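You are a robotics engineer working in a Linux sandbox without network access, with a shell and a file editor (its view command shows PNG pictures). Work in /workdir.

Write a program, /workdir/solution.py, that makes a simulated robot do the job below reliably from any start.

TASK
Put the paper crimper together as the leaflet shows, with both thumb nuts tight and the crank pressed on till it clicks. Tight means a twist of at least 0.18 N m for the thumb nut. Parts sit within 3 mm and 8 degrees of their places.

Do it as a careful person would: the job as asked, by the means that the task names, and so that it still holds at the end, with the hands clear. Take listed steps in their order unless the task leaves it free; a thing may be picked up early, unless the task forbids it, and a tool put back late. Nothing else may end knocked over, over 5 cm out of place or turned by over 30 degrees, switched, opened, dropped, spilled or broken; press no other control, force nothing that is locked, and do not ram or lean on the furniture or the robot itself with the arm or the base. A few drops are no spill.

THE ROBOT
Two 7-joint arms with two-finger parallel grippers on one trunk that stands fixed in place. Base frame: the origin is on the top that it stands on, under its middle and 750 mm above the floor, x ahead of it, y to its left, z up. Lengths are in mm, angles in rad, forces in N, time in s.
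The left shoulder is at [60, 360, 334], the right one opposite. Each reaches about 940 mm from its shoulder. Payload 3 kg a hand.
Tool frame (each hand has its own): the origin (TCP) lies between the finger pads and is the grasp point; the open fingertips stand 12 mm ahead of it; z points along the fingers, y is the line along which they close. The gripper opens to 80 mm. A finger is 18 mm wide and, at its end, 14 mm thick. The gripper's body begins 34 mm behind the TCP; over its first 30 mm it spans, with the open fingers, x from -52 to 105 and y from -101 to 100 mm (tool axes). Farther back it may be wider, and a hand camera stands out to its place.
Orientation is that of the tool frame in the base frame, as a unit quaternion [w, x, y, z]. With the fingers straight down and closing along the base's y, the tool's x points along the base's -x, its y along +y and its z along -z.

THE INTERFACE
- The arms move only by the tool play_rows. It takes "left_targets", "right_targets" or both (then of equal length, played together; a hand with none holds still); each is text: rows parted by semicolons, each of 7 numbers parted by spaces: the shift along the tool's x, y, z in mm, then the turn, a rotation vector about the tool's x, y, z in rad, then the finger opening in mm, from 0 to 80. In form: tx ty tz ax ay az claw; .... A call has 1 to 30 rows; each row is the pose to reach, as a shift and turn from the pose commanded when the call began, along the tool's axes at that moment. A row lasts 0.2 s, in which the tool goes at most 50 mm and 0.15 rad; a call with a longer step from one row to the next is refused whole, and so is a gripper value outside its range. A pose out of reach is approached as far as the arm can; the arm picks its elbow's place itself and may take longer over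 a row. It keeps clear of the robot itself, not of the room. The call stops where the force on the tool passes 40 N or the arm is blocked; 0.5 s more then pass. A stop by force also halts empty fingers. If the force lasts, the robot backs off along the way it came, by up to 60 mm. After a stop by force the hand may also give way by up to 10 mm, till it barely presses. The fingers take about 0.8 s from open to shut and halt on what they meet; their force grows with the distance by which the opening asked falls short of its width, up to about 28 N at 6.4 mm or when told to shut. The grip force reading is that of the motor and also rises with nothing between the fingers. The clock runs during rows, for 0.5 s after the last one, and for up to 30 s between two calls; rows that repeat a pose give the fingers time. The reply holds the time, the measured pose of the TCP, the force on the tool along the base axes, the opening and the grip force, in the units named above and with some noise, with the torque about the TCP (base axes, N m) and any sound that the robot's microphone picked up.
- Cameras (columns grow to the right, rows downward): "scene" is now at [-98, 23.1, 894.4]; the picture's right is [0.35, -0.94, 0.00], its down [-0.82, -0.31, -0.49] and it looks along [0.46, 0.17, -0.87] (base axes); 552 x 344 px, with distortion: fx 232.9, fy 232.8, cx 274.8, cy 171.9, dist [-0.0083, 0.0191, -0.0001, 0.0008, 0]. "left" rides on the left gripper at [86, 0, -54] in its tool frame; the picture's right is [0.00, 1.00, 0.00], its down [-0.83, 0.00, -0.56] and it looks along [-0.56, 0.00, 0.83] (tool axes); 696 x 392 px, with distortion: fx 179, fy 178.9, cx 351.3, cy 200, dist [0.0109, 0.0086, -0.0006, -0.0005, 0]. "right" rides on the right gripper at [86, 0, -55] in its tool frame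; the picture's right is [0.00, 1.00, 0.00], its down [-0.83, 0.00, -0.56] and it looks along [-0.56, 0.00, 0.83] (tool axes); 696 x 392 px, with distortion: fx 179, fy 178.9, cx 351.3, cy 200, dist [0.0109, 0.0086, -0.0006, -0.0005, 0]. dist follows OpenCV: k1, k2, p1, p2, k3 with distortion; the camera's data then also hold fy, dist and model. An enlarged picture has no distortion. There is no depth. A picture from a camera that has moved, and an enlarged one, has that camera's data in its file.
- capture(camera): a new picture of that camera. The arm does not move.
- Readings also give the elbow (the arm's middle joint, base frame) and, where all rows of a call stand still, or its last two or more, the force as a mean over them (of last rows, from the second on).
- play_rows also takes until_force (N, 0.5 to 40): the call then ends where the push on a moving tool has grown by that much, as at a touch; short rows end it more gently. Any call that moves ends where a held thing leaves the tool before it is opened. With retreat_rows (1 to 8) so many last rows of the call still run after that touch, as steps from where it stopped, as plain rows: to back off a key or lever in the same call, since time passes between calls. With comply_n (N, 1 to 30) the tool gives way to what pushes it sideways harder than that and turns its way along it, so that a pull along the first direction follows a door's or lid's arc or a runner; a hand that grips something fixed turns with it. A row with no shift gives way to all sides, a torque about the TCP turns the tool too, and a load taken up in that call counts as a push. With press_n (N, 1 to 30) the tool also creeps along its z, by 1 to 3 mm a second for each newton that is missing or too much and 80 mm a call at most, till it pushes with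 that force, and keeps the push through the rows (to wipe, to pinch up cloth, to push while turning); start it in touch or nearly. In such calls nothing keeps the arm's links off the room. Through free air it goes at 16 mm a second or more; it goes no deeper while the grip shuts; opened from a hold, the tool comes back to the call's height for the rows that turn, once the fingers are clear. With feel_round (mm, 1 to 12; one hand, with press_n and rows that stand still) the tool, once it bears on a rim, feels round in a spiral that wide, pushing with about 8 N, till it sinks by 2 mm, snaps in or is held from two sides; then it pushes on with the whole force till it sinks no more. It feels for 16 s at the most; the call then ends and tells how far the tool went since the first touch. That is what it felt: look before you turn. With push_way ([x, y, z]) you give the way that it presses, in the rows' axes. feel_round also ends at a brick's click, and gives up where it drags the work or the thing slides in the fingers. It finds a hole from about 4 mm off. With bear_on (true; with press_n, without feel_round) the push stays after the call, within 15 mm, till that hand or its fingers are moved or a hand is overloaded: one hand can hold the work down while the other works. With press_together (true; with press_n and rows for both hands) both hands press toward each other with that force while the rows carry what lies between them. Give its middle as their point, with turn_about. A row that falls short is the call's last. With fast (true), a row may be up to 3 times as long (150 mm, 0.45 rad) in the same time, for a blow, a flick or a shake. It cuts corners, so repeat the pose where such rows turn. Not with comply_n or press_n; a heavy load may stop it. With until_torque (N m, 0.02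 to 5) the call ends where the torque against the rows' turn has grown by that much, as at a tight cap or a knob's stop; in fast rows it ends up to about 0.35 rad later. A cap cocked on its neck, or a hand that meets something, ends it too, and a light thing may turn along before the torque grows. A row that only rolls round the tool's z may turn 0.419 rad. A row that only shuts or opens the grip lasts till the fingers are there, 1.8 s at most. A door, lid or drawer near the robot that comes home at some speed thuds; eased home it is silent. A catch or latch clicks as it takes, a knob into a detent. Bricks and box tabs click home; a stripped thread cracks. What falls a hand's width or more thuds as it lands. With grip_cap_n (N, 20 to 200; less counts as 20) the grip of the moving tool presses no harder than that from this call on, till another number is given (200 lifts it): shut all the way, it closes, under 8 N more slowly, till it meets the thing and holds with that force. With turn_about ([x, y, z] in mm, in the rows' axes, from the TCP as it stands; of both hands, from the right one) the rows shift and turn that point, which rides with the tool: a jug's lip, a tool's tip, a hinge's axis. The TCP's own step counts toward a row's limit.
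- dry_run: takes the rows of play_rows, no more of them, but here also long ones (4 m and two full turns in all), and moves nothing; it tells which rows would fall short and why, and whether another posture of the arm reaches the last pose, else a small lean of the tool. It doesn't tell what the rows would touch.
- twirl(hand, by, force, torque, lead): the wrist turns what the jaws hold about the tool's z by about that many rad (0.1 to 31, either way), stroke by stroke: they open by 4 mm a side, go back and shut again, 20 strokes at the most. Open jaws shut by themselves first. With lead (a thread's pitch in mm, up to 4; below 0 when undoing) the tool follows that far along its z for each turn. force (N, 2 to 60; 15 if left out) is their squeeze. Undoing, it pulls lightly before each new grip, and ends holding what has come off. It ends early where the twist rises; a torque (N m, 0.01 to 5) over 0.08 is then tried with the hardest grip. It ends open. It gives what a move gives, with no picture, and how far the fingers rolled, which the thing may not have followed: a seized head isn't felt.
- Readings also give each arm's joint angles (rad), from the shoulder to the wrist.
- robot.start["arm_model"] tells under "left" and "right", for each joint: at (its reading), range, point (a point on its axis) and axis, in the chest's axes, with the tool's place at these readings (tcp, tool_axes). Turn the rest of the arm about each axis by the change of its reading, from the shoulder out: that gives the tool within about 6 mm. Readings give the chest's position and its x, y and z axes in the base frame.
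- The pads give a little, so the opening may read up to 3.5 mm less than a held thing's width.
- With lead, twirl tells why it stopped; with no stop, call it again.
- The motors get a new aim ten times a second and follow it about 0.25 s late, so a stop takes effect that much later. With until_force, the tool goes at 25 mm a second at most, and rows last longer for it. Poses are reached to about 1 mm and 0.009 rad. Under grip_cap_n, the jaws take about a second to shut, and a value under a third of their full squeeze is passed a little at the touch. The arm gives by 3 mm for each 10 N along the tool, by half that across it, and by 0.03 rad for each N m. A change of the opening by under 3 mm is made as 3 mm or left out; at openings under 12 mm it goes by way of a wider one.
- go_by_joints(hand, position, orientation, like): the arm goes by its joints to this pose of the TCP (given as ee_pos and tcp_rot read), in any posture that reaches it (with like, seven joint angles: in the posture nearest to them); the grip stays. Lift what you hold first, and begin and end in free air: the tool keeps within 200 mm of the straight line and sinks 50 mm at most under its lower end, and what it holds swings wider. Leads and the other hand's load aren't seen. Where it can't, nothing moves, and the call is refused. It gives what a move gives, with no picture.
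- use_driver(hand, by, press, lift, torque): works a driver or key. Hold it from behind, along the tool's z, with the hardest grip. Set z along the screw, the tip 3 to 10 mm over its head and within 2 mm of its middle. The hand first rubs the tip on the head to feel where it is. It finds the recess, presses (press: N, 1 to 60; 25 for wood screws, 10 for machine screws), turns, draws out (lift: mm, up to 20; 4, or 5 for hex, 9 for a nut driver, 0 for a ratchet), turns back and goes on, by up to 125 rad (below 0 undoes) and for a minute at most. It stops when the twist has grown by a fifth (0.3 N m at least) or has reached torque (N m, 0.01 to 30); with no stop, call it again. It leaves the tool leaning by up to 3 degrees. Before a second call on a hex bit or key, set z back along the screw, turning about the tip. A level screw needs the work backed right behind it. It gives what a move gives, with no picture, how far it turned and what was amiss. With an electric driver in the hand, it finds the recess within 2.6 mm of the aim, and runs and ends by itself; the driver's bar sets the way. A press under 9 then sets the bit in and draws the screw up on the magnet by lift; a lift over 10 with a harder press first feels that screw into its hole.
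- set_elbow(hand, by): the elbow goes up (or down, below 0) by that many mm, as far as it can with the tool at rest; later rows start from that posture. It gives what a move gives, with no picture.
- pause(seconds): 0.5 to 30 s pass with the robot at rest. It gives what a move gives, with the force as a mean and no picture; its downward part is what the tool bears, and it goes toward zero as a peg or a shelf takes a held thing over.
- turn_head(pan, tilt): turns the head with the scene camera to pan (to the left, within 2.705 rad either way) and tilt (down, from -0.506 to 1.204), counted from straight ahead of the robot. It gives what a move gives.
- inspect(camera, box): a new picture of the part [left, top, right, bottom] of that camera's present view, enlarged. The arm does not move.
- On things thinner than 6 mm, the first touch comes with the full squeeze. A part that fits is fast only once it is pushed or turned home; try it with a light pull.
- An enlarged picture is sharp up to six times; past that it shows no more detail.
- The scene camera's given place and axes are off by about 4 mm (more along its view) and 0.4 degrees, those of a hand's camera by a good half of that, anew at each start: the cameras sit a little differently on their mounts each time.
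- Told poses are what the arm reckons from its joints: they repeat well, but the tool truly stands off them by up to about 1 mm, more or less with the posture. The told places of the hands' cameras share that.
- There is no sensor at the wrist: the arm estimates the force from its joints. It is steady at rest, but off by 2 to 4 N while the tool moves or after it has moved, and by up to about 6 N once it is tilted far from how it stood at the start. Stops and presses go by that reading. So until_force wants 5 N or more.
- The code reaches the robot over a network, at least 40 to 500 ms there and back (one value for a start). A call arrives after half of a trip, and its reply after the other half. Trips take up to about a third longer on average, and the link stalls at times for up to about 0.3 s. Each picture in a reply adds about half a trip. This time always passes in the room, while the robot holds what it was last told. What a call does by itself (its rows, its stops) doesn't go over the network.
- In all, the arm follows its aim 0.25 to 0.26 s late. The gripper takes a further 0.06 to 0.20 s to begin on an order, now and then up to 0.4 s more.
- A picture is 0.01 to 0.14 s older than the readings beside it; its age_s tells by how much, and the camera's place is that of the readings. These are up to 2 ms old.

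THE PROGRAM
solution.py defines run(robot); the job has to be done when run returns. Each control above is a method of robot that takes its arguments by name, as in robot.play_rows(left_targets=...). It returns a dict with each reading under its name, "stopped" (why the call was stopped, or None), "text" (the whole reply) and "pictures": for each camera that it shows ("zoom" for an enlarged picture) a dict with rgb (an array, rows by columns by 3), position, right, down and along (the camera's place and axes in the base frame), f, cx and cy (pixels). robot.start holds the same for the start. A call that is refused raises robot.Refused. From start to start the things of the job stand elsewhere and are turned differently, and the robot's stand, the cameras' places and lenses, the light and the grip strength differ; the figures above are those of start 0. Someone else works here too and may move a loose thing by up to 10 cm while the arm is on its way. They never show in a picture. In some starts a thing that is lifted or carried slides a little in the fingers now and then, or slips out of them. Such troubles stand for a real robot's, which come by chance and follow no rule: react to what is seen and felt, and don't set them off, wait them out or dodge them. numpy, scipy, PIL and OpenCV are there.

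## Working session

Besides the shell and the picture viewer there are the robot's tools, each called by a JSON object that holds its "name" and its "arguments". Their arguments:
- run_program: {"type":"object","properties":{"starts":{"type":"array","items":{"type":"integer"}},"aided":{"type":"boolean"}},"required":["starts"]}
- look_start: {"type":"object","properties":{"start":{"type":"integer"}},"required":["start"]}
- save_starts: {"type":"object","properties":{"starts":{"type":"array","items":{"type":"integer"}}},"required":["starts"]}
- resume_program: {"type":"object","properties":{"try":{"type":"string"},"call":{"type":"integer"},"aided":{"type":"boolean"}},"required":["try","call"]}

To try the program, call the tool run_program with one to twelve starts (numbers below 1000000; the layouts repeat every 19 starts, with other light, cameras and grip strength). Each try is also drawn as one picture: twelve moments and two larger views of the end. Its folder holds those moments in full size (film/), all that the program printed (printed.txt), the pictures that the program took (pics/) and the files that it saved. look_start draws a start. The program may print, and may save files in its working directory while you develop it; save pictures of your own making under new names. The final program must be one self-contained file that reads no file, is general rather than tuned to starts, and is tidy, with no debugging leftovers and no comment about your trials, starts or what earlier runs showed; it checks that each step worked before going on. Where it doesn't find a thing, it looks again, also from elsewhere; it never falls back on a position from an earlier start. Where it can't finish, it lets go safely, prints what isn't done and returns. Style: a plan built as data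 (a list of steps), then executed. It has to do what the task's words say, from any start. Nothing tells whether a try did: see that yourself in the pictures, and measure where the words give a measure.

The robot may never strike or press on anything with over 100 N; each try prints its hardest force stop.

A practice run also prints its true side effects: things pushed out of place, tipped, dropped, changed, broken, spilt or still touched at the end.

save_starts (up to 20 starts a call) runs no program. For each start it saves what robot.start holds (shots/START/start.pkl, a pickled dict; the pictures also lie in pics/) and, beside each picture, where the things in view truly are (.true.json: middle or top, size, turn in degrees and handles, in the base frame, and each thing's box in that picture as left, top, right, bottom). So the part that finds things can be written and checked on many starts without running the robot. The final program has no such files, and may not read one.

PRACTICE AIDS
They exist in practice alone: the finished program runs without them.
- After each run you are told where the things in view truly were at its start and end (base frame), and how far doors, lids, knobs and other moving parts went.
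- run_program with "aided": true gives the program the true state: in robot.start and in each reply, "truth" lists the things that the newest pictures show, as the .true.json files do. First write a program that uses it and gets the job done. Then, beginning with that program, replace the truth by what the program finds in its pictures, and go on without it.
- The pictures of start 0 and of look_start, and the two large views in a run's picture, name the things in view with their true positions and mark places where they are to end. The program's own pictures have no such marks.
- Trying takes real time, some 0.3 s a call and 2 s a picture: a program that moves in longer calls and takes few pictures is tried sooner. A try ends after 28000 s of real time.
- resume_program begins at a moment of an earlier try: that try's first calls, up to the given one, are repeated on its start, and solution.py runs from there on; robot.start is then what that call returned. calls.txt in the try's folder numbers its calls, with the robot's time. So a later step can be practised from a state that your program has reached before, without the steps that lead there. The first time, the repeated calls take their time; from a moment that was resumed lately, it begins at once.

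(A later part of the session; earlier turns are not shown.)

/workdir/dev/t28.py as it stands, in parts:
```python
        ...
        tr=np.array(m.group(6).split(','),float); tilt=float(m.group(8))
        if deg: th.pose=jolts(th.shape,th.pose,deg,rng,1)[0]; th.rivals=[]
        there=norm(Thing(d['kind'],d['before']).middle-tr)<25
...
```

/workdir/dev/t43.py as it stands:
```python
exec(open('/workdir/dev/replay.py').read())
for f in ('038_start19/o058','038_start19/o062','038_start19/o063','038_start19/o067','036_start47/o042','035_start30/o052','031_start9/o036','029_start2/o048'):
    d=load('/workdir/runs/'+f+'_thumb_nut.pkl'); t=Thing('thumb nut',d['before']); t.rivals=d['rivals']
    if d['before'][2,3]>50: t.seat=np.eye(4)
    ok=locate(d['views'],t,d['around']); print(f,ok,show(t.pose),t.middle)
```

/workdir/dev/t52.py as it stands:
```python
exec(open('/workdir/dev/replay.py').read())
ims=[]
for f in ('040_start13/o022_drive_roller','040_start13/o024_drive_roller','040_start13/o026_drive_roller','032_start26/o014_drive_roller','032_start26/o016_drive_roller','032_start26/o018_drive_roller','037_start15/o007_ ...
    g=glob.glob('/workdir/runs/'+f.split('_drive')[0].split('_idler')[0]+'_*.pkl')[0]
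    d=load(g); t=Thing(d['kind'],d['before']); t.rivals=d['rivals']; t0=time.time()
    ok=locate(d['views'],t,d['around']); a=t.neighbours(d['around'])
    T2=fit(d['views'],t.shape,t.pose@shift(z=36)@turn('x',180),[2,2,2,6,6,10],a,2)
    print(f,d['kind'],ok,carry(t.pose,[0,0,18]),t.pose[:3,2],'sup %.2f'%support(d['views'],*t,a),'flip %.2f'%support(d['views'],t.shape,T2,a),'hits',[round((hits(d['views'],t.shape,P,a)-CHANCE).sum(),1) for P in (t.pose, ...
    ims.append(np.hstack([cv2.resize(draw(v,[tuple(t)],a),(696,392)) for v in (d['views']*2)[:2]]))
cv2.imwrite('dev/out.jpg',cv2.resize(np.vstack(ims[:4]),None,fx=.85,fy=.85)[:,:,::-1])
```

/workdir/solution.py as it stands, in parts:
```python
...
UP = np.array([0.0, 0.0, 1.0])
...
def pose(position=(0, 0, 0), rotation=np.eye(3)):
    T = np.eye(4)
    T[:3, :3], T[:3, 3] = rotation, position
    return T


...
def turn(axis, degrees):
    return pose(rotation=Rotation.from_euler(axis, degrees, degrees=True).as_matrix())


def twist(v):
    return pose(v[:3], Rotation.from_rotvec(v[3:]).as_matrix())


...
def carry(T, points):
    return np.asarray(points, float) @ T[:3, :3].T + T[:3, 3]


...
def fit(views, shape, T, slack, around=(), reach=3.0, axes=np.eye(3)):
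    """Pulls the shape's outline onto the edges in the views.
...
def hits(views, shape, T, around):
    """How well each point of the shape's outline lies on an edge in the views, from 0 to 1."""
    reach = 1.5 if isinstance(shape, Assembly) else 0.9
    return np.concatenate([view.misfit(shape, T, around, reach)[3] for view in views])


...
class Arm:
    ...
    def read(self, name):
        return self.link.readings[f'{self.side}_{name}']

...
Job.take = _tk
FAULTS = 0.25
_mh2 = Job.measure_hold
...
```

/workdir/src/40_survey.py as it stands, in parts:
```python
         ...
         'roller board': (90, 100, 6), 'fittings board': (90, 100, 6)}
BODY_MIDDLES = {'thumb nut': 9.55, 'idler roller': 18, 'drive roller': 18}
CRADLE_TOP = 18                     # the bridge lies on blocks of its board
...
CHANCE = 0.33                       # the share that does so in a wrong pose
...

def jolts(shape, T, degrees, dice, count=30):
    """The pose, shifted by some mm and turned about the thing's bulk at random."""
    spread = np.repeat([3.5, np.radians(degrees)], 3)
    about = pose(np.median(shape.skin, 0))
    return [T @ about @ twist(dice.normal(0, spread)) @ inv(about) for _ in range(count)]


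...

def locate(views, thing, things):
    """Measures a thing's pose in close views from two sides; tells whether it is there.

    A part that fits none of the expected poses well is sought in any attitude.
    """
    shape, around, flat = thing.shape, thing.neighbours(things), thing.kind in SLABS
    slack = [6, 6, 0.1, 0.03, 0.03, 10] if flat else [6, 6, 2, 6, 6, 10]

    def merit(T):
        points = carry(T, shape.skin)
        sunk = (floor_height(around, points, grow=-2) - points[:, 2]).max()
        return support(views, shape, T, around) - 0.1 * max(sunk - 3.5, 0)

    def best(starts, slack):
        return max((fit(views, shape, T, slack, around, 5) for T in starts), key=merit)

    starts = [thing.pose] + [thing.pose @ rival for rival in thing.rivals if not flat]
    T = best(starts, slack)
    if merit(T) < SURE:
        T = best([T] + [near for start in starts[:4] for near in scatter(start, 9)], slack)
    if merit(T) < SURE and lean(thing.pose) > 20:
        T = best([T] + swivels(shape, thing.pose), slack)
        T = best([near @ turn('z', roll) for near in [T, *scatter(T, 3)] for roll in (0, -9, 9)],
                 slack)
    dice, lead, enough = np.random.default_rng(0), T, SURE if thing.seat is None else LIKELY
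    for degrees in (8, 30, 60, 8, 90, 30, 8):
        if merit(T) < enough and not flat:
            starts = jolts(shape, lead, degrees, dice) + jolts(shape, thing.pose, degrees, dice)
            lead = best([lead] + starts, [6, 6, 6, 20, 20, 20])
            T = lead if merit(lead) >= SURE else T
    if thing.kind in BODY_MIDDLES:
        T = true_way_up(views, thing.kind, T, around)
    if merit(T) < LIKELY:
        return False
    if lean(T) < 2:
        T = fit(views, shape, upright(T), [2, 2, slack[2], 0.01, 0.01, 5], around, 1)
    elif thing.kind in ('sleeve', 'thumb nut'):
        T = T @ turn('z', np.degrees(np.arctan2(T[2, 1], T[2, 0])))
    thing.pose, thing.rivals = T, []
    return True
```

```bash
cd /workdir && python3 - <<'EOF'
p='src/40_survey.py'; s=open(p).read()
def rep(a,b):
    global s
    assert a in s,a
    s=s.replace(a,b)
rep(s[s.index('def jolts('):s.index('def locate(')],'''def jolts(T, pivot, degrees, dice, count=30):
    """The pose, shifted by some mm and turned about a point of the thing at random."""
    spread = np.repeat([3.5, np.radians(degrees)], 3)
    return [T @ pose(pivot) @ twist(dice.normal(0, spread)) @ pose(-pivot) for _ in range(count)]


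def swivels(T, pivot):
    """The pose, turned every way about the upright through a point of the thing."""
    point = carry(T, pivot)
    return [pose(point) @ turn('z', angle) @ pose(-point) @ T for angle in range(0, 360, 10)]


def true_way_up(views, shape, T, pivot, around):
    """The body of a nut or roller fits either way up; its boss or shaft tells which it is."""
    over = T @ pose(2 * pivot) @ turn('x', 180)
    over = fit(views, shape, over, [2, 2, 2, 6, 6, 10], around, 2)
    as_is, turned = ((hits(views, shape, P, around) - CHANCE).sum() for P in (T, over))
    return over if turned > as_is + 5 else T


''')
rep("BODY_MIDDLES = {'thumb nut': 9.55, 'idler roller': 18, 'drive roller': 18}",
    "BODY_MIDDLES = {'thumb nut': 9.55 * UP, 'idler roller': 18 * UP, 'drive roller': 18 * UP}")
rep('''    slack = [6, 6, 0.1, 0.03, 0.03, 10] if flat else [6, 6, 2, 6, 6, 10]
''','''    slack = [6, 6, 0.1, 0.03, 0.03, 10] if flat else [6, 6, 2, 6, 6, 10]
    pivot = BODY_MIDDLES.get(thing.kind, shape.middle)
''')
rep("swivels(shape, thing.pose)","swivels(thing.pose, pivot)")
rep("jolts(shape, lead, degrees, dice) + jolts(shape, thing.pose, degrees, dice)","jolts(lead, pivot, degrees, dice) + jolts(thing.pose, pivot, degrees, dice)")
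rep("true_way_up(views, thing.kind, T, around)","true_way_up(views, shape, T, pivot, around)")
open(p,'w').write(s)
EOF
sed -i 's/jolts(th.shape,th.pose,deg,rng,1)/jolts(th.pose,th.shape.middle,deg,rng,1)/' dev/t28.py
python3 dev/t52.py | cut -c1-170;  python3 dev/t43.py; sed -n '/^def locate/,$p' src/40_survey.py
sh dev/build.sh && awk 'length>100' src/*.py; sed -i 's/^FAULTS = 0$/FAULTS = 0.2/' solution.py; grep -n "^FAULTS\|^CHAOS\|^MAX_SURV" solution.py; python3 -m pyflakes solution.py 2>/dev/null | head
```

```text
040_start13/o022_drive_roller drive roller True [343.05 -50.96  23.62] [-0.03 -1.    0.  ] sup 0.66 flip 0.54 hits [np.float64(108.0), np.float64(72.4)] 18 13.8s
040_start13/o024_drive_roller drive roller True [342.86 -51.54  22.71] [-0.03 -1.    0.01] sup 0.69 flip 0.57 hits [np.float64(123.2), np.float64(85.0)] 18 3.0s
040_start13/o026_drive_roller drive roller True [ 319.85 -247.9    29.49] [ 0.04  1.   -0.01] sup 0.59 flip 0.51 hits [np.float64(93.7), np.float64(61.2)] 0 1.7s
032_start26/o014_drive_roller drive roller True [403.16 452.39  23.28] [-0.53  0.85 -0.  ] sup 0.67 flip 0.52 hits [np.float64(105.0), np.float64(57.3)] 18 1.8s
032_start26/o016_drive_roller drive roller True [402.98 452.47  23.31] [-0.53  0.85 -0.  ] sup 0.67 flip 0.53 hits [np.float64(107.4), np.float64(59.8)] 18 1.8s
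032_start26/o018_drive_roller drive roller True [403.22 452.57  23.3 ] [-0.53  0.85 -0.01] sup 0.73 flip 0.64 hits [np.float64(141.1), np.float64(97.8)] 18 1.8s
037_start15/o007_idler_roller idler roller True [362.41  52.17  26.09] [0.47 0.02 0.88] sup 0.77 flip 0.72 hits [np.float64(140.1), np.float64(108.9)] 18 1.1s
038_start19/o058 True [315.79   1.35  18.27] lean 139.64 yaw 167.34 [311.34   2.35  12.9 ]
038_start19/o062 True [252.52  21.08  77.32] lean 179.59 yaw -76.03 [252.54  21.03  70.27]
038_start19/o063 True [252.77  20.8   76.63] lean 177.74 yaw 20.14 [253.03  20.9   69.59]
038_start19/o067 True [254.05  21.43  77.28] lean 178.51 yaw -29.23 [254.21  21.34  70.23]
036_start47/o042 True [ 327.03 -303.11   12.93] lean 177.89 yaw -63.87 [ 327.14 -303.34    5.89]
035_start30/o052 True [375.97  57.29  13.61] lean 178.44 yaw 12.99 [376.16  57.33   6.56]
031_start9/o036 True [309.86 109.17  69.69] lean 2.59 yaw -2.43 [309.55 109.19  76.73]
029_start2/o048 True [313.8  102.65  69.63] lean 2.81 yaw 0.12 [313.45 102.65  76.67]
def locate(views, thing, things):
    """Measures a thing's pose in close views from two sides; tells whether it is there.

    A part that fits none of the expected poses well is sought in any attitude.
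    """
    shape, around, flat = thing.shape, thing.neighbours(things), thing.kind in SLABS
    slack = [6, 6, 0.1, 0.03, 0.03, 10] if flat else [6, 6, 2, 6, 6, 10]
    pivot = BODY_MIDDLES.get(thing.kind, shape.middle)

    def merit(T):
        points = carry(T, shape.skin)
        sunk = (floor_height(around, points, grow=-2) - points[:, 2]).max()
        return support(views, shape, T, around) - 0.1 * max(sunk - 3.5, 0)

    def best(starts, slack):
        return max((fit(views, shape, T, slack, around, 5) for T in starts), key=merit)

    starts = [thing.pose] + [thing.pose @ rival for rival in thing.rivals if not flat]
    T = best(starts, slack)
    if merit(T) < SURE:
        T = best([T] + [near for start in starts[:4] for near in scatter(start, 9)], slack)
    if merit(T) < SURE and lean(thing.pose) > 20:
        T = best([T] + swivels(thing.pose, pivot), slack)
        T = best([near @ turn('z', roll) for near in [T, *scatter(T, 3)] for roll in (0, -9, 9)],
                 slack)
    dice, lead, enough = np.random.default_rng(0), T, SURE if thing.seat is None else LIKELY
    for degrees in (8, 30, 60, 8, 90, 30, 8):
        if merit(T) < enough and not flat:
            starts = jolts(lead, pivot, degrees, dice) + jolts(thing.pose, pivot, degrees, dice)
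            lead = best([lead] + starts, [6, 6, 6, 20, 20, 20])
            T = lead if merit(lead) >= SURE else T
    if thing.kind in BODY_MIDDLES:
        T = true_way_up(views, shape, T, pivot, around)
    if merit(T) < LIKELY:
        return False
    if lean(T) < 2:
        T = fit(views, shape, upright(T), [2, 2, slack[2], 0.01, 0.01, 5], around, 1)
    elif thing.kind in ('sleeve', 'thumb nut'):
        T = T @ turn('z', np.degrees(np.arctan2(T[2, 1], T[2, 0])))
    thing.pose, thing.rivals = T, []
    return True
2245 solution.py
2180:MAX_SURVEYS = 7
2204:CHAOS = 0
2219:FAULTS = 0.2
```

{"name": "run_program", "arguments": {"starts": [10,13,19,2,3,6,8,9,11,14,18,0], "aided": true}}

```text
start 10: the program ran to its end; ended at 451 s after 272 calls; force stops 0; side effects: bird house tipped; spring sign tipped; spring sign was pushed out of place; bird house was pushed out of place; picture: runs/041_start10/film.png
truly, at the start (base frame, mm): crimper base middle [269.0, 99.0, 38.0], turned -88.0 degrees; idler roller middle [230.0, 324.0, 30.0], turned -44.0 degrees; drive roller middle [172.0, 248.0, 38.0], turned -171.0 degrees; spacer sleeve middle [264.0, -81.0, 26.0], turned 134.0 degrees; spacer sleeve middle [363.0, -149.0, 26.0], turned -129.0 degrees; bridge plate middle [307.0, 317.0, 22.0], turned -87.0 degrees; thumb nut middle [262.0, -180.0, 13.0], turned -73.0 degrees; thumb nut middle [168.0, -195.0, 13.0], turned 57.0 degrees; crank middle [255.0, -132.0, 15.0], turned 12.0 degrees; glue nozzle middle [480.0, -345.0, 169.0], turned to 120.0 degrees (shut 0.0, open 120.0); glue bottle collar middle [480.0, -345.0, 150.0], turned -128.0 degrees; crimper leaflet middle [493.0, 98.0, 133.0], turned -92.0 degrees; glue bottle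 middle [480.0, -345.0, 78.0], turned -128.0 degrees; narrow three-petal cone middle [600.0, -310.0, 27.0], its own corners [[574.0, -282.0, 2.0], [588.0, -348.0, 2.0], [625.0, -338.0, 2.0], [630.0, -283.0, 1.0]], 67% lying open; flattened three-petal cone middle [600.0, -210.0, 12.0], its own corners [[592.0, -189.0, 1.0], [565.0, -238.0, 0.0], [651.0, -254.0, 5.0], [597.0, -189.0, 3.0]], 64% lying open; wide two-petal cone middle [710.0, -230.0, 11.0], its own corners [[680.0, -223.0, 23.0], [700.0, -257.0, 1.0], [711.0, -264.0, 15.0], [728.0, -215.0, 4.0]], 48% lying open
truly, at the end (base frame, mm): crimper base middle [269.0, 99.0, 38.0], turned -88.0 degrees; idler roller middle [268.0, 120.0, 41.0], turned -62.0 degrees; drive roller middle [270.0, 78.0, 49.0], turned 106.0 degrees; spacer sleeve middle [271.0, 35.0, 36.0], turned 125.0 degrees; spacer sleeve middle [266.0, 163.0, 36.0], turned -70.0 degrees; bridge plate middle [413.0, -704.0, 4.0], turned -16.0 degrees; thumb nut middle [262.0, -180.0, 13.0], turned -73.0 degrees; thumb nut middle [168.0, -195.0, 13.0], turned 57.0 degrees; crank middle [255.0, -132.0, 15.0], turned 12.0 degrees; art brush middle [-60.0, -590.0, 5.0], turned -90.0 degrees
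truly, parts that move: glue nozzle turns from 0 (shut) to 120 (open) degrees: 120 at the start, 119.8 to 120 on the way, 119.8 at the end
bridge over the posts and shafts: fault: hold
bridge over the posts and shafts: the bridge cannot be put down
bridge over the posts and shafts: the bridge cannot be put down
bridge over the posts and shafts: the bridge cannot be put down
bridge over the posts and shafts: the bridge cannot be put down
bridge over the posts and shafts: the bridge cannot be put down
bridge over the posts and shafts: the bridge is no longer in the hand
bridge over the posts and shafts: no bridge is to be seen
Not done: bridge over the posts and shafts; first thumb nut on its post; first thumb nut tight; second thumb nut on its post; second thumb nut tight; crank on the drive shaft; crank pressed till it clicks; crank turned as in the leaflet; hands clear
end at 450.9

start 13: the program ran to its end; ended at 942 s after 653 calls; force stops 0; side effects: none; picture: runs/041_start13/film.png
truly, at the start (base frame, mm): crimper base middle [265.0, -10.0, 38.0], turned -90.0 degrees; idler roller middle [197.0, 277.0, 30.0], turned 21.0 degrees; drive roller middle [234.0, 117.0, 38.0], turned 87.0 degrees; spacer sleeve middle [187.0, -136.0, 26.0], turned 8.0 degrees; spacer sleeve middle [355.0, -100.0, 8.0], turned 4.0 degrees; bridge plate middle [310.0, 195.0, 22.0], turned -90.0 degrees; thumb nut middle [290.0, -140.0, 13.0], turned -166.0 degrees; thumb nut middle [278.0, -299.0, 13.0], turned 168.0 degrees; crank middle [213.0, -314.0, 11.0], turned 150.0 degrees; glue nozzle middle [480.0, -445.0, 169.0], turned to 120.0 degrees (shut 0.0, open 120.0); glue bottle collar middle [480.0, -445.0, 150.0], turned -128.0 degrees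; glue bottle middle [480.0, -445.0, 78.0], turned -128.0 degrees; crimper leaflet middle [498.0, -15.0, 133.0], turned -91.0 degrees; narrow three-petal cone middle [600.0, -410.0, 27.0], its own corners [[574.0, -382.0, 2.0], [588.0, -448.0, 2.0], [625.0, -438.0, 2.0], [630.0, -383.0, 1.0]], 67% lying open; flattened three-petal cone middle [600.0, -310.0, 12.0], its own corners [[592.0, -289.0, 1.0], [565.0, -338.0, 0.0], [651.0, -354.0, 5.0], [597.0, -288.0, 3.0]], 64% lying open; wide three-petal cone middle [600.0, -510.0, 18.0], its own corners [[564.0, -476.0, 16.0], [572.0, -550.0, 9.0], [591.0, -549.0, 30.0], [625.0, -504.0, 3.0]], 52% lying open
truly, at the end (base frame, mm): crimper base middle [265.0, -10.0, 38.0], turned -90.0 degrees; idler roller middle [265.0, 11.0, 41.0], turned -37.0 degrees; drive roller middle [264.0, -31.0, 49.0], turned 102.0 degrees; bridge plate middle [265.0, -10.0, 59.0], turned -90.0 degrees; thumb nut middle [264.0, -74.0, 70.0], turned -103.0 degrees; thumb nut middle [265.0, 54.0, 70.0], turned -170.0 degrees; crank middle [268.0, -48.0, 90.0], turned -77.0 degrees; art brush middle [-60.0, -690.0, 5.0], turned -90.0 degrees
truly, parts that move: glue nozzle turns from 0 (shut) to 120 (open) degrees: 120 at the start, 120 to 120 on the way, 120 at the end; thirty second key slides from 0 (shut) to 2 (open) mm: -0 at the start, -0 to -0 on the way, -0 at the end; sixty second key slides from 0 (shut) to 2 (open) mm: -0 at the start, -0 to -0 on the way, -0 at the end; glue gun trigger slides from 0 (shut) to 12 (open) mm: -0 at the start, -0 to -0 on the way, -0 at the end
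second sleeve on its post: the sleeve is not seen on the base
bridge over the posts and shafts: fault: hold
second thumb nut tight: the thumb nut is not seen on the base
The paper crimper is put together.
end at 941.7

start 19: the program ran to its end; ended at 978 s after 660 calls; force stops 0; side effects: none; picture: runs/041_start19/film.png
truly, at the start (base frame, mm): crimper base middle [254.0, 84.0, 38.0], turned -89.0 degrees; idler roller middle [185.0, 380.0, 30.0], turned -47.0 degrees; drive roller middle [179.0, 261.0, 38.0], turned -5.0 degrees; spacer sleeve middle [224.0, -71.0, 26.0], turned -101.0 degrees; spacer sleeve middle [212.0, -29.0, 26.0], turned 135.0 degrees; bridge plate middle [310.0, 295.0, 22.0], turned -90.0 degrees; thumb nut middle [281.0, -192.0, 13.0], turned 120.0 degrees; thumb nut middle [332.0, -41.0, 13.0], turned 94.0 degrees; crank middle [275.0, -92.0, 15.0], turned -111.0 degrees; orange middle [647.0, -526.0, 106.0], turned -41.0 degrees; glue nozzle middle [480.0, -345.0, 169.0], turned to 120.0 degrees (shut 0.0, open 120.0); glue bottle collar middle [480.0, -345.0, 150.0], turned -128.0 degrees; orange middle [674.0, -591.0, 164.0], turned -90.0 degrees; crimper leaflet middle [494.0, 100.0, 133.0], turned -90.0 degrees; one-petal cone middle [710.0, -370.0, 6.0], its own corners [[694.0, -359.0, 13.0], [692.0, -381.0, 11.0], [726.0, -372.0, 2.0], [727.0, -369.0, 2.0]], 84% lying open; narrow two-petal cone middle [710.0, -310.0, 7.0], its own corners [[684.0, -315.0, 15.0], [684.0, -317.0, 9.0], [709.0, -336.0, 11.0], [723.0, -296.0, 4.0]], 100% lying open
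truly, at the end (base frame, mm): crimper base middle [253.0, 84.0, 38.0], turned -89.0 degrees; idler roller middle [253.0, 105.0, 41.0], turned -168.0 degrees; drive roller middle [254.0, 63.0, 49.0], turned 3.0 degrees; spacer sleeve middle [254.0, 21.0, 35.0], turned 129.0 degrees; bridge plate middle [253.0, 85.0, 59.0], turned -89.0 degrees; thumb nut middle [254.0, 20.0, 70.0], turned 111.0 degrees; thumb nut middle [252.0, 148.0, 70.0], turned 8.0 degrees; crank middle [258.0, 47.0, 90.0], turned -76.0 degrees; art brush middle [-60.0, -590.0, 5.0], turned -90.0 degrees
truly, parts that move: glue nozzle turns from 0 (shut) to 120 (open) degrees: 120 at the start, 120 to 120 on the way, 120 at the end
first thumb nut on its post: fault: hold
second thumb nut on its post: the thumb nut is not seen on the base
crank pressed till it clicks: the crank is not seen on the base
The paper crimper is put together.
end at 978.4

start 2: the program ran to its end; ended at 1296 s after 743 calls; force stops 0; side effects: none; picture: runs/041_start2/film.png
truly, at the start (base frame, mm): crimper base middle [315.0, 40.0, 38.0], turned -90.0 degrees; idler roller middle [220.0, 238.0, 30.0], turned -16.0 degrees; drive roller middle [210.0, 153.0, 36.0], turned -115.0 degrees; spacer sleeve middle [405.0, -205.0, 26.0], turned 18.0 degrees; spacer sleeve middle [224.0, -276.0, 8.0], turned 179.0 degrees; bridge plate middle [360.0, 245.0, 22.0], turned -90.0 degrees; thumb nut middle [206.0, -137.0, 8.0], turned 139.0 degrees; thumb nut middle [262.0, -181.0, 13.0], turned -47.0 degrees; crank middle [285.0, -77.0, 12.0], turned -32.0 degrees; glue nozzle middle [530.0, -395.0, 169.0], turned to 120.0 degrees (shut 0.0, open 120.0); glue bottle collar middle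 [530.0, -395.0, 150.0], turned -128.0 degrees; glue bottle middle [530.0, -395.0, 78.0], turned -128.0 degrees; crimper leaflet middle [544.0, 30.0, 133.0], turned -93.0 degrees; narrow three-petal cone middle [650.0, -360.0, 27.0], its own corners [[624.0, -332.0, 2.0], [638.0, -398.0, 2.0], [675.0, -388.0, 2.0], [680.0, -333.0, 1.0]], 67% lying open; wide three-petal cone middle [650.0, -460.0, 18.0], its own corners [[614.0, -426.0, 16.0], [622.0, -500.0, 9.0], [641.0, -500.0, 30.0], [675.0, -454.0, 3.0]], 52% lying open; flattened three-petal cone middle [650.0, -260.0, 12.0], its own corners [[642.0, -239.0, 1.0], [615.0, -288.0, 0.0], [701.0, -304.0, 5.0], [647.0, -239.0, 3.0]], 64% lying open
truly, at the end (base frame, mm): crimper base middle [315.0, 41.0, 38.0], turned -91.0 degrees; idler roller middle [316.0, 62.0, 41.0], turned 33.0 degrees; drive roller middle [314.0, 20.0, 49.0], turned 155.0 degrees; spacer sleeve middle [316.0, 104.0, 35.0], turned 78.0 degrees; spacer sleeve middle [314.0, -23.0, 35.0], turned -143.0 degrees; bridge plate middle [315.0, 41.0, 59.0], turned -91.0 degrees; thumb nut middle [316.0, 105.0, 70.0], turned 151.0 degrees; thumb nut middle [314.0, -23.0, 70.0], turned -21.0 degrees; crank middle [318.0, 3.0, 90.0], turned -78.0 degrees
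truly, parts that move: glue nozzle turns from 0 (shut) to 120 (open) degrees: 120 at the start, 120 to 120 on the way, 120 at the end; sixty second key slides from 0 (shut) to 2 (open) mm: -0 at the start, -0 to -0 on the way, -0 at the end; thirty second key slides from 0 (shut) to 2 (open) mm: -0 at the start, -0 to -0 on the way, -0 at the end
first thumb nut on its post: fault: hold
second thumb nut tight: the thumb nut is not seen on the base
crank on the drive shaft: the crank is no longer in the hand
crank on the drive shaft: the crank does not sit in the fingers as it should
crank on the drive shaft: the crank is no longer in the hand
crank on the drive shaft: fault: hold
crank turned as in the leaflet: the crank is not seen on the base
The paper crimper is put together.
end at 1296.0

start 3: the program ran to its end; ended at 934 s after 605 calls; force stops 0; side effects: none; picture: runs/041_start3/film.png
truly, at the start (base frame, mm): crimper base middle [345.0, 36.0, 38.0], turned -78.0 degrees; idler roller middle [263.0, 320.0, 30.0], turned -156.0 degrees; drive roller middle [220.0, 226.0, 38.0], turned 73.0 degrees; spacer sleeve middle [221.0, -230.0, 26.0], turned -132.0 degrees; spacer sleeve middle [352.0, -78.0, 26.0], turned 5.0 degrees; bridge plate middle [360.0, 245.0, 22.0], turned -90.0 degrees; thumb nut middle [402.0, -222.0, 13.0], turned 50.0 degrees; thumb nut middle [236.0, -99.0, 13.0], turned 10.0 degrees; crank middle [364.0, -132.0, 15.0], turned 94.0 degrees; glue nozzle middle [530.0, -395.0, 169.0], turned to 120.0 degrees (shut 0.0, open 120.0); glue bottle collar middle [530.0, -395.0, 150.0], turned -128.0 degrees; crimper leaflet middle [542.0, 74.0, 133.0], turned -87.0 degrees; glue bottle middle [530.0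, -395.0, 78.0], turned -128.0 degrees; flattened three-petal cone middle [650.0, -260.0, 12.0], its own corners [[642.0, -239.0, 1.0], [615.0, -288.0, 0.0], [701.0, -304.0, 5.0], [647.0, -239.0, 3.0]], 64% lying open; glue dish middle [610.0, 395.0, 18.0], turned -90.0 degrees; narrow three-petal cone middle [650.0, -360.0, 27.0], its own corners [[624.0, -332.0, 2.0], [638.0, -398.0, 2.0], [675.0, -388.0, 2.0], [680.0, -333.0, 1.0]], 67% lying open
truly, at the end (base frame, mm): crimper base middle [343.0, 38.0, 38.0], turned -80.0 degrees; idler roller middle [339.0, 58.0, 41.0], turned 157.0 degrees; drive roller middle [347.0, 17.0, 49.0], turned 137.0 degrees; bridge plate middle [343.0, 38.0, 59.0], turned -80.0 degrees; thumb nut middle [331.0, 101.0, 70.0], turned 27.0 degrees; thumb nut middle [354.0, -25.0, 70.0], turned 2.0 degrees; crank middle [353.0, 1.0, 90.0], turned -67.0 degrees
truly, parts that move: glue nozzle turns from 0 (shut) to 120 (open) degrees: 120 at the start, 120 to 120 on the way, 120 at the end
second thumb nut tight: the thumb nut is not seen on the base
The paper crimper is put together.
end at 933.9

start 6: the program ran to its end; ended at 1095 s after 702 calls; force stops 0; side effects: none; picture: runs/041_start6/film.png
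truly, at the start (base frame, mm): crimper base middle [264.0, 91.0, 38.0], turned -84.0 degrees; idler roller middle [237.0, 371.0, 30.0], turned -48.0 degrees; drive roller middle [239.0, 275.0, 38.0], turned -22.0 degrees; spacer sleeve middle [255.0, -30.0, 26.0], turned -95.0 degrees; spacer sleeve middle [315.0, -32.0, 26.0], turned -72.0 degrees; bridge plate middle [310.0, 295.0, 22.0], turned -90.0 degrees; thumb nut middle [274.0, -81.0, 13.0], turned -54.0 degrees; thumb nut middle [329.0, -165.0, 13.0], turned 23.0 degrees; crank middle [259.0, -168.0, 15.0], turned 42.0 degrees; crimper leaflet middle [489.0, 166.0, 133.0], turned -90.0 degrees; glue nozzle middle [480.0, -345.0, 169.0], turned to 120.0 degrees (shut 0.0, open 120.0); glue bottle collar middle [480.0, -345.0, 150.0], turned -128.0 degrees; flattened three-petal cone middle [600.0, -210.0, 12.0], its own corners [[592.0, -189.0, 1.0], [565.0, -238.0, 0.0], [651.0, -254.0, 5.0], [597.0, -188.0, 3.0]], 64% lying open; wide two-petal cone middle [710.0, -230.0, 11.0], its own corners [[680.0, -223.0, 23.0], [700.0, -257.0, 1.0], [711.0, -264.0, 15.0], [728.0, -215.0, 4.0]], 48% lying open; narrow three-petal cone middle [600.0, -310.0, 27.0], its own corners [[574.0, -282.0, 2.0], [588.0, -348.0, 2.0], [625.0, -338.0, 2.0], [630.0, -283.0, 1.0]], 67% lying open; glue bottle middle [480.0, -345.0, 78.0], turned -128.0 degrees
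truly, at the end (base frame, mm): crimper base middle [264.0, 91.0, 38.0], turned -83.0 degrees; idler roller middle [261.0, 112.0, 41.0], turned -62.0 degrees; drive roller middle [266.0, 69.0, 49.0], turned -146.0 degrees; spacer sleeve middle [271.0, 27.0, 35.0], turned -102.0 degrees; spacer sleeve middle [256.0, 154.0, 35.0], turned -150.0 degrees; bridge plate middle [263.0, 90.0, 59.0], turned -83.0 degrees; thumb nut middle [272.0, 27.0, 70.0], turned -79.0 degrees; thumb nut middle [256.0, 154.0, 70.0], turned 102.0 degrees; crank middle [272.0, 53.0, 90.0], turned -70.0 degrees; art brush middle [-60.0, -590.0, 5.0], turned -90.0 degrees
truly, parts that move: glue nozzle turns from 0 (shut) to 120 (open) degrees: 120 at the start, 120 to 120 on the way, 120 at the end; thirty second key slides from 0 (shut) to 2 (open) mm: -0 at the start, -0 to -0 on the way, -0 at the end
drive roller on the pink pin: fault: hold
first sleeve on its post: fault: hold
bridge over the posts and shafts: the bridge is not seen on the base
crank on the drive shaft: fault: hold
crank on the drive shaft: the crank is not seen on the base
The paper crimper is put together.
end at 1095.3

start 8: the program ran to its end; ended at 1105 s after 722 calls; force stops 0; side effects: none; picture: runs/041_start8/film.png
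truly, at the start (base frame, mm): crimper base middle [314.0, -6.0, 38.0], turned -85.0 degrees; idler roller middle [206.0, 295.0, 28.0], turned 94.0 degrees; drive roller middle [305.0, 140.0, 38.0], turned -172.0 degrees; spacer sleeve middle [271.0, -146.0, 26.0], turned -31.0 degrees; spacer sleeve middle [371.0, -266.0, 26.0], turned -105.0 degrees; bridge plate middle [360.0, 195.0, 22.0], turned -90.0 degrees; thumb nut middle [279.0, -302.0, 11.0], turned 8.0 degrees; thumb nut middle [347.0, -123.0, 13.0], turned -101.0 degrees; crank middle [321.0, -202.0, 15.0], turned -35.0 degrees; glue nozzle middle [530.0, -445.0, 169.0], turned to 120.0 degrees (shut 0.0, open 120.0); glue bottle collar middle [530.0, -445.0, 150.0], turned -128.0 degrees; crimper leaflet middle [534.0, 17.0, 133.0], turned -91.0 degrees; glue bottle middle [530.0, -445.0, 78.0], turned -128.0 degrees; fittings board middle [308.0, -205.0, 12.0], turned -87.0 degrees; thirty second key middle [257.0, -659.0, 99.0], slid to -0.0 (shut 0.0, open 2.0); narrow three-petal cone middle [650.0, -410.0, 27.0], its own corners [[624.0, -382.0, 2.0], [638.0, -448.0, 2.0], [675.0, -438.0, 2.0], [680.0, -383.0, 1.0]], 67% lying open
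truly, at the end (base frame, mm): crimper base middle [314.0, -6.0, 38.0], turned -86.0 degrees; idler roller middle [312.0, 15.0, 41.0], turned 44.0 degrees; drive roller middle [315.0, -27.0, 49.0], turned 159.0 degrees; spacer sleeve middle [318.0, -70.0, 35.0], turned -47.0 degrees; bridge plate middle [314.0, -7.0, 59.0], turned -86.0 degrees; thumb nut middle [318.0, -70.0, 70.0], turned 22.0 degrees; thumb nut middle [309.0, 58.0, 70.0], turned -82.0 degrees; crank middle [320.0, -43.0, 90.0], turned -73.0 degrees
truly, parts that move: glue nozzle turns from 0 (shut) to 120 (open) degrees: 120 at the start, 120 to 120 on the way, 120 at the end; thirty second key slides from 0 (shut) to 2 (open) mm: -0 at the start, -0 to -0 on the way, -0 at the end; sixty second key slides from 0 (shut) to 2 (open) mm: -0 at the start, -0 to -0 on the way, -0 at the end
drive roller on the pink pin: fault: hold
bridge over the posts and shafts: fault: hold
second thumb nut on its post: fault: hold
second thumb nut tight: the thumb nut is not seen on the base
crank pressed till it clicks: the crank is not seen on the base
The paper crimper is put together.
end at 1104.9

start 9: the program ran to its end; ended at 961 s after 652 calls; force stops 0; side effects: none; picture: runs/041_start9/film.png
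truly, at the start (base frame, mm): crimper base middle [310.0, 44.0, 38.0], turned -91.0 degrees; idler roller middle [218.0, 345.0, 28.0], turned -171.0 degrees; drive roller middle [285.0, 231.0, 38.0], turned 6.0 degrees; spacer sleeve middle [193.0, -234.0, 8.0], turned -94.0 degrees; spacer sleeve middle [406.0, -95.0, 26.0], turned -176.0 degrees; bridge plate middle [360.0, 245.0, 22.0], turned -90.0 degrees; thumb nut middle [367.0, -264.0, 8.0], turned -34.0 degrees; thumb nut middle [297.0, -242.0, 13.0], turned -23.0 degrees; crank middle [297.0, -181.0, 15.0], turned -135.0 degrees; glue nozzle middle [530.0, -395.0, 169.0], turned to 120.0 degrees (shut 0.0, open 120.0); glue bottle collar middle [530.0, -395.0, 150.0], turned -128.0 degrees; glue bottle middle [530.0, -395.0, 78.0], turned -128.0 degrees; crimper leaflet middle [547.0, 52.0, 133.0], turned -85.0 degrees; narrow three-petal cone middle [650.0, -360.0, 27.0], its own corners [[624.0, -332.0, 2.0], [638.0, -398.0, 2.0], [675.0, -388.0, 2.0], [680.0, -333.0, 1.0]], 67% lying open; flattened three-petal cone middle [650.0, -260.0, 12.0], its own corners [[642.0, -239.0, 1.0], [615.0, -288.0, 0.0], [701.0, -304.0, 5.0], [647.0, -239.0, 3.0]], 64% lying open; fittings board middle [315.0, -165.0, 12.0], turned -90.0 degrees
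truly, at the end (base frame, mm): crimper base middle [310.0, 45.0, 38.0], turned -92.0 degrees; idler roller middle [310.0, 66.0, 41.0], turned 120.0 degrees; drive roller middle [309.0, 24.0, 49.0], turned -5.0 degrees; spacer sleeve middle [312.0, 109.0, 35.0], turned -131.0 degrees; bridge plate middle [310.0, 45.0, 59.0], turned -92.0 degrees; thumb nut middle [312.0, 109.0, 70.0], turned 48.0 degrees; thumb nut middle [307.0, -19.0, 70.0], turned -58.0 degrees; crank middle [312.0, 7.0, 90.0], turned -80.0 degrees
truly, parts that move: glue nozzle turns from 0 (shut) to 120 (open) degrees: 120 at the start, 120 to 120 on the way, 120 at the end; sixty second key slides from 0 (shut) to 2 (open) mm: -0 at the start, -0 to -0 on the way, -0 at the end; thirty second key slides from 0 (shut) to 2 (open) mm: -0 at the start, -0 to -0 on the way, -0 at the end
bridge over the posts and shafts: fault: hold
first thumb nut on its post: fault: hold
second thumb nut on its post: the thumb nut is not seen on the base
crank pressed till it clicks: the crank is not seen on the base
The paper crimper is put together.
end at 960.7

start 11: the program ran to its end; ended at 938 s after 648 calls; force stops 0; side effects: none; picture: runs/041_start11/film.png
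truly, at the start (base frame, mm): crimper base middle [267.0, 104.0, 38.0], turned -93.0 degrees; idler roller middle [248.0, 319.0, 30.0], turned 95.0 degrees; drive roller middle [213.0, 247.0, 38.0], turned -90.0 degrees; spacer sleeve middle [301.0, -68.0, 26.0], turned 68.0 degrees; spacer sleeve middle [288.0, -238.0, 8.0], turned 0.0 degrees; bridge plate middle [310.0, 295.0, 22.0], turned -90.0 degrees; thumb nut middle [345.0, -203.0, 13.0], turned 75.0 degrees; thumb nut middle [232.0, -89.0, 13.0], turned 31.0 degrees; crank middle [349.0, -32.0, 13.0], turned -90.0 degrees; glue nozzle middle [480.0, -345.0, 169.0], turned to 120.0 degrees (shut 0.0, open 120.0); glue bottle collar middle [480.0, -345.0, 150.0], turned -128.0 degrees; glue bottle middle [480.0, -345.0, 78.0], turned -128.0 degrees; crimper leaflet middle [497.0, 150.0, 133.0], turned -93.0 degrees; narrow three-petal cone middle [600.0, -310.0, 27.0], its own corners [[574.0, -282.0, 2.0], [588.0, -348.0, 2.0], [625.0, -338.0, 2.0], [630.0, -283.0, 1.0]], 67% lying open; flattened three-petal cone middle [600.0, -210.0, 12.0], its own corners [[592.0, -189.0, 1.0], [565.0, -238.0, 0.0], [651.0, -254.0, 5.0], [597.0, -189.0, 3.0]], 64% lying open; wide three-petal cone middle [600.0, -410.0, 18.0], its own corners [[564.0, -376.0, 16.0], [572.0, -450.0, 9.0], [591.0, -450.0, 30.0], [625.0, -404.0, 3.0]], 52% lying open
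truly, at the end (base frame, mm): crimper base middle [267.0, 104.0, 38.0], turned -93.0 degrees; idler roller middle [267.0, 126.0, 41.0], turned -63.0 degrees; drive roller middle [265.0, 84.0, 49.0], turned -57.0 degrees; spacer sleeve middle [263.0, 41.0, 35.0], turned 124.0 degrees; bridge plate middle [267.0, 105.0, 59.0], turned -92.0 degrees; thumb nut middle [270.0, 168.0, 70.0], turned -136.0 degrees; thumb nut middle [263.0, 41.0, 70.0], turned 65.0 degrees; crank middle [267.0, 67.0, 90.0], turned -83.0 degrees; art brush middle [-60.0, -590.0, 5.0], turned -90.0 degrees
truly, parts that move: glue nozzle turns from 0 (shut) to 120 (open) degrees: 120 at the start, 120 to 120 on the way, 120 at the end
drive roller on the pink pin: the drive roller is not seen on the base
bridge over the posts and shafts: fault: hold
first thumb nut on its post: the thumb nut is not seen on the base
second thumb nut on its post: fault: hold
The paper crimper is put together.
end at 938.5

start 14: the program ran to its end; ended at 963 s after 569 calls; force stops 0; side effects: none; picture: runs/041_start14/film.png
truly, at the start (base frame, mm): crimper base middle [301.0, 42.0, 38.0], turned -90.0 degrees; idler roller middle [243.0, 325.0, 30.0], turned -147.0 degrees; drive roller middle [237.0, 172.0, 38.0], turned 73.0 degrees; spacer sleeve middle [325.0, -280.0, 8.0], turned -1.0 degrees; spacer sleeve middle [402.0, -122.0, 26.0], turned -1.0 degrees; bridge plate middle [360.0, 245.0, 22.0], turned -90.0 degrees; thumb nut middle [224.0, -133.0, 13.0], turned -105.0 degrees; thumb nut middle [380.0, -211.0, 13.0], turned -57.0 degrees; crank middle [258.0, -241.0, 15.0], turned 175.0 degrees; glue nozzle middle [530.0, -395.0, 169.0], turned to 120.0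 degrees (shut 0.0, open 120.0); glue bottle collar middle [530.0, -395.0, 150.0], turned -128.0 degrees; glue bottle middle [530.0, -395.0, 78.0], turned -128.0 degrees; narrow three-petal cone middle [650.0, -360.0, 27.0], its own corners [[624.0, -332.0, 2.0], [638.0, -398.0, 2.0], [675.0, -388.0, 2.0], [680.0, -333.0, 1.0]], 67% lying open; crimper leaflet middle [548.0, 40.0, 133.0], turned -89.0 degrees; flattened three-petal cone middle [650.0, -260.0, 12.0], its own corners [[642.0, -239.0, 1.0], [615.0, -288.0, 0.0], [701.0, -304.0, 5.0], [647.0, -238.0, 3.0]], 64% lying open; wide three-petal cone middle [650.0, -460.0, 18.0], its own corners [[614.0, -426.0, 16.0], [622.0, -500.0, 9.0], [641.0, -499.0, 30.0], [675.0, -454.0, 3.0]], 52% lying open
truly, at the end (base frame, mm): crimper base middle [300.0, 40.0, 38.0], turned -90.0 degrees; idler roller middle [300.0, 61.0, 41.0], turned -141.0 degrees; drive roller middle [300.0, 19.0, 49.0], turned 0.0 degrees; spacer sleeve middle [299.0, -24.0, 35.0], turned 51.0 degrees; bridge plate middle [300.0, 40.0, 59.0], turned -91.0 degrees; thumb nut middle [300.0, -24.0, 70.0], turned -144.0 degrees; thumb nut middle [300.0, 104.0, 70.0], turned 126.0 degrees; crank middle [303.0, 2.0, 90.0], turned -79.0 degrees
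truly, parts that move: glue nozzle turns from 0 (shut) to 120 (open) degrees: 120 at the start, 120 to 120 on the way, 120 at the end; thirty second key slides from 0 (shut) to 2 (open) mm: -0 at the start, -0 to -0 on the way, -0 at the end
first thumb nut on its post: fault: hold
first thumb nut tight: the thumb nut is not seen on the base
The paper crimper is put together.
end at 963.0

start 18: the program ran to its end; ended at 985 s after 667 calls; force stops 0; side effects: none; picture: runs/041_start18/film.png
truly, at the start (base frame, mm): crimper base middle [312.0, 1.0, 38.0], turned -87.0 degrees; idler roller middle [288.0, 265.0, 30.0], turned -112.0 degrees; drive roller middle [212.0, 167.0, 38.0], turned -67.0 degrees; spacer sleeve middle [423.0, -270.0, 20.0], turned -161.0 degrees; spacer sleeve middle [391.0, -314.0, 8.0], turned 17.0 degrees; bridge plate middle [353.0, 219.0, 22.0], turned -88.0 degrees; thumb nut middle [265.0, -161.0, 13.0], turned 28.0 degrees; thumb nut middle [339.0, -248.0, 13.0], turned 44.0 degrees; crank middle [262.0, -315.0, 12.0], turned 66.0 degrees; glue nozzle middle [530.0, -445.0, 169.0], turned to 120.0 degrees (shut 0.0, open 120.0); glue bottle collar middle [530.0, -445.0, 150.0], turned -128.0 degrees; crimper leaflet middle [541.0, 13.0, 133.0], turned -90.0 degrees; glue bottle middle [530.0, -445.0, 78.0], turned -128.0 degrees; narrow three-petal cone middle [650.0, -410.0, 27.0], its own corners [[624.0, -382.0, 2.0], [638.0, -448.0, 2.0], [675.0, -438.0, 2.0], [680.0, -383.0, 1.0]], 67% lying open; bird house ornament middle [559.0, -707.0, 138.0], turned -144.0 degrees; wide three-petal cone middle [650.0, -510.0, 18.0], its own corners [[614.0, -476.0, 16.0], [622.0, -550.0, 9.0], [641.0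, -549.0, 30.0], [675.0, -504.0, 3.0]], 52% lying open
truly, at the end (base frame, mm): crimper base middle [311.0, 1.0, 38.0], turned -88.0 degrees; idler roller middle [310.0, 22.0, 41.0], turned -163.0 degrees; drive roller middle [312.0, -20.0, 49.0], turned 30.0 degrees; spacer sleeve middle [309.0, 65.0, 35.0], turned -79.0 degrees; spacer sleeve middle [313.0, -63.0, 35.0], turned -155.0 degrees; bridge plate middle [311.0, 1.0, 59.0], turned -88.0 degrees; thumb nut middle [314.0, -63.0, 70.0], turned -40.0 degrees; thumb nut middle [309.0, 65.0, 70.0], turned 38.0 degrees; crank middle [317.0, -37.0, 90.0], turned -74.0 degrees
truly, parts that move: glue nozzle turns from 0 (shut) to 120 (open) degrees: 120 at the start, 120 to 120 on the way, 120 at the end; thirty second key slides from 0 (shut) to 2 (open) mm: -0 at the start, -0 to -0 on the way, -0 at the end; sixty second key slides from 0 (shut) to 2 (open) mm: -0 at the start, -0 to -0 on the way, -0 at the end
idler roller on the white pin: the fingers did not close on the idler roller
second sleeve on its post: fault: hold
bridge over the posts and shafts: the bridge is not seen on the base
crank on the drive shaft: fault: hold
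crank turned as in the leaflet: the crank is not seen on the base
The paper crimper is put together.
end at 985.4

start 0: the program ran to its end; ended at 639 s after 415 calls; force stops 0; side effects: none; picture: runs/041_start0/film.png
truly, at the start (base frame, mm): crimper base middle [254.0, 84.0, 38.0], turned -89.0 degrees; drive roller middle [179.0, 261.0, 38.0], turned -5.0 degrees; spacer sleeve middle [224.0, -71.0, 26.0], turned -101.0 degrees; spacer sleeve middle [212.0, -29.0, 26.0], turned 135.0 degrees; bridge plate middle [310.0, 295.0, 22.0], turned -90.0 degrees; thumb nut middle [281.0, -192.0, 13.0], turned 120.0 degrees; thumb nut middle [332.0, -41.0, 13.0], turned 94.0 degrees; crank middle [275.0, -92.0, 15.0], turned -111.0 degrees; glue nozzle middle [480.0, -345.0, 169.0], turned to 120.0 degrees (shut 0.0, open 120.0); orange middle [647.0, -526.0, 106.0], turned -41.0 degrees; glue bottle collar middle [480.0, -345.0, 150.0], turned -128.0 degrees; orange middle [674.0, -591.0, 164.0], turned -90.0 degrees; one-petal cone middle [710.0, -370.0, 6.0], its own corners [[694.0, -359.0, 13.0], [692.0, -381.0, 11.0], [726.0, -372.0, 2.0], [727.0, -369.0, 2.0]], 84% lying open; narrow two-petal cone middle [710.0, -310.0, 7.0], its own corners [[684.0, -315.0, 15.0], [684.0, -317.0, 9.0], [709.0, -336.0, 11.0], [723.0, -296.0, 4.0]], 100% lying open; narrow three-petal cone middle [600.0, -310.0, 27.0], its own corners [[574.0, -282.0, 2.0], [588.0, -348.0, 2.0], [625.0, -338.0, 2.0], [630.0, -283.0, 1.0]], 67% lying open; wide three-petal cone middle [600.0, -410.0, 18.0], its own corners [[564.0, -376.0, 16.0], [572.0, -450.0, 9.0], [591.0, -449.0, 30.0], [625.0, -404.0, 3.0]], 52% lying open
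truly, at the end (base frame, mm): crimper base middle [254.0, 84.0, 38.0], turned -89.0 degrees; idler roller middle [253.0, 105.0, 41.0], turned 13.0 degrees; drive roller middle [254.0, 63.0, 49.0], turned -76.0 degrees; spacer sleeve middle [253.0, 148.0, 36.0], turned -145.0 degrees; spacer sleeve middle [254.0, 20.0, 36.0], turned -150.0 degrees; bridge plate middle [359.0, 72.0, 4.0], turned 69.0 degrees; thumb nut middle [281.0, -192.0, 13.0], turned 120.0 degrees; thumb nut middle [332.0, -41.0, 13.0], turned 94.0 degrees; crank middle [275.0, -92.0, 15.0], turned -111.0 degrees; art brush middle [-60.0, -590.0, 5.0], turned -90.0 degrees
truly, parts that move: glue nozzle turns from 0 (shut) to 120 (open) degrees: 120 at the start, 120 to 120 on the way, 120 at the end; thirty second key slides from 0 (shut) to 2 (open) mm: -0 at the start, -0 to -0 on the way, -0 at the end
idler roller on the white pin: the idler roller is no longer in the hand
idler roller on the white pin: fault: hold
bridge over the posts and shafts: the bridge is no longer in the hand
bridge over the posts and shafts: fault: hold
bridge over the posts and shafts: the bridge is no longer in the hand
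bridge over the posts and shafts: the right arm finds no way
bridge over the posts and shafts: the right arm finds no way
bridge over the posts and shafts: the right arm finds no way
bridge over the posts and shafts: the right arm finds no way
end at 639.3
```

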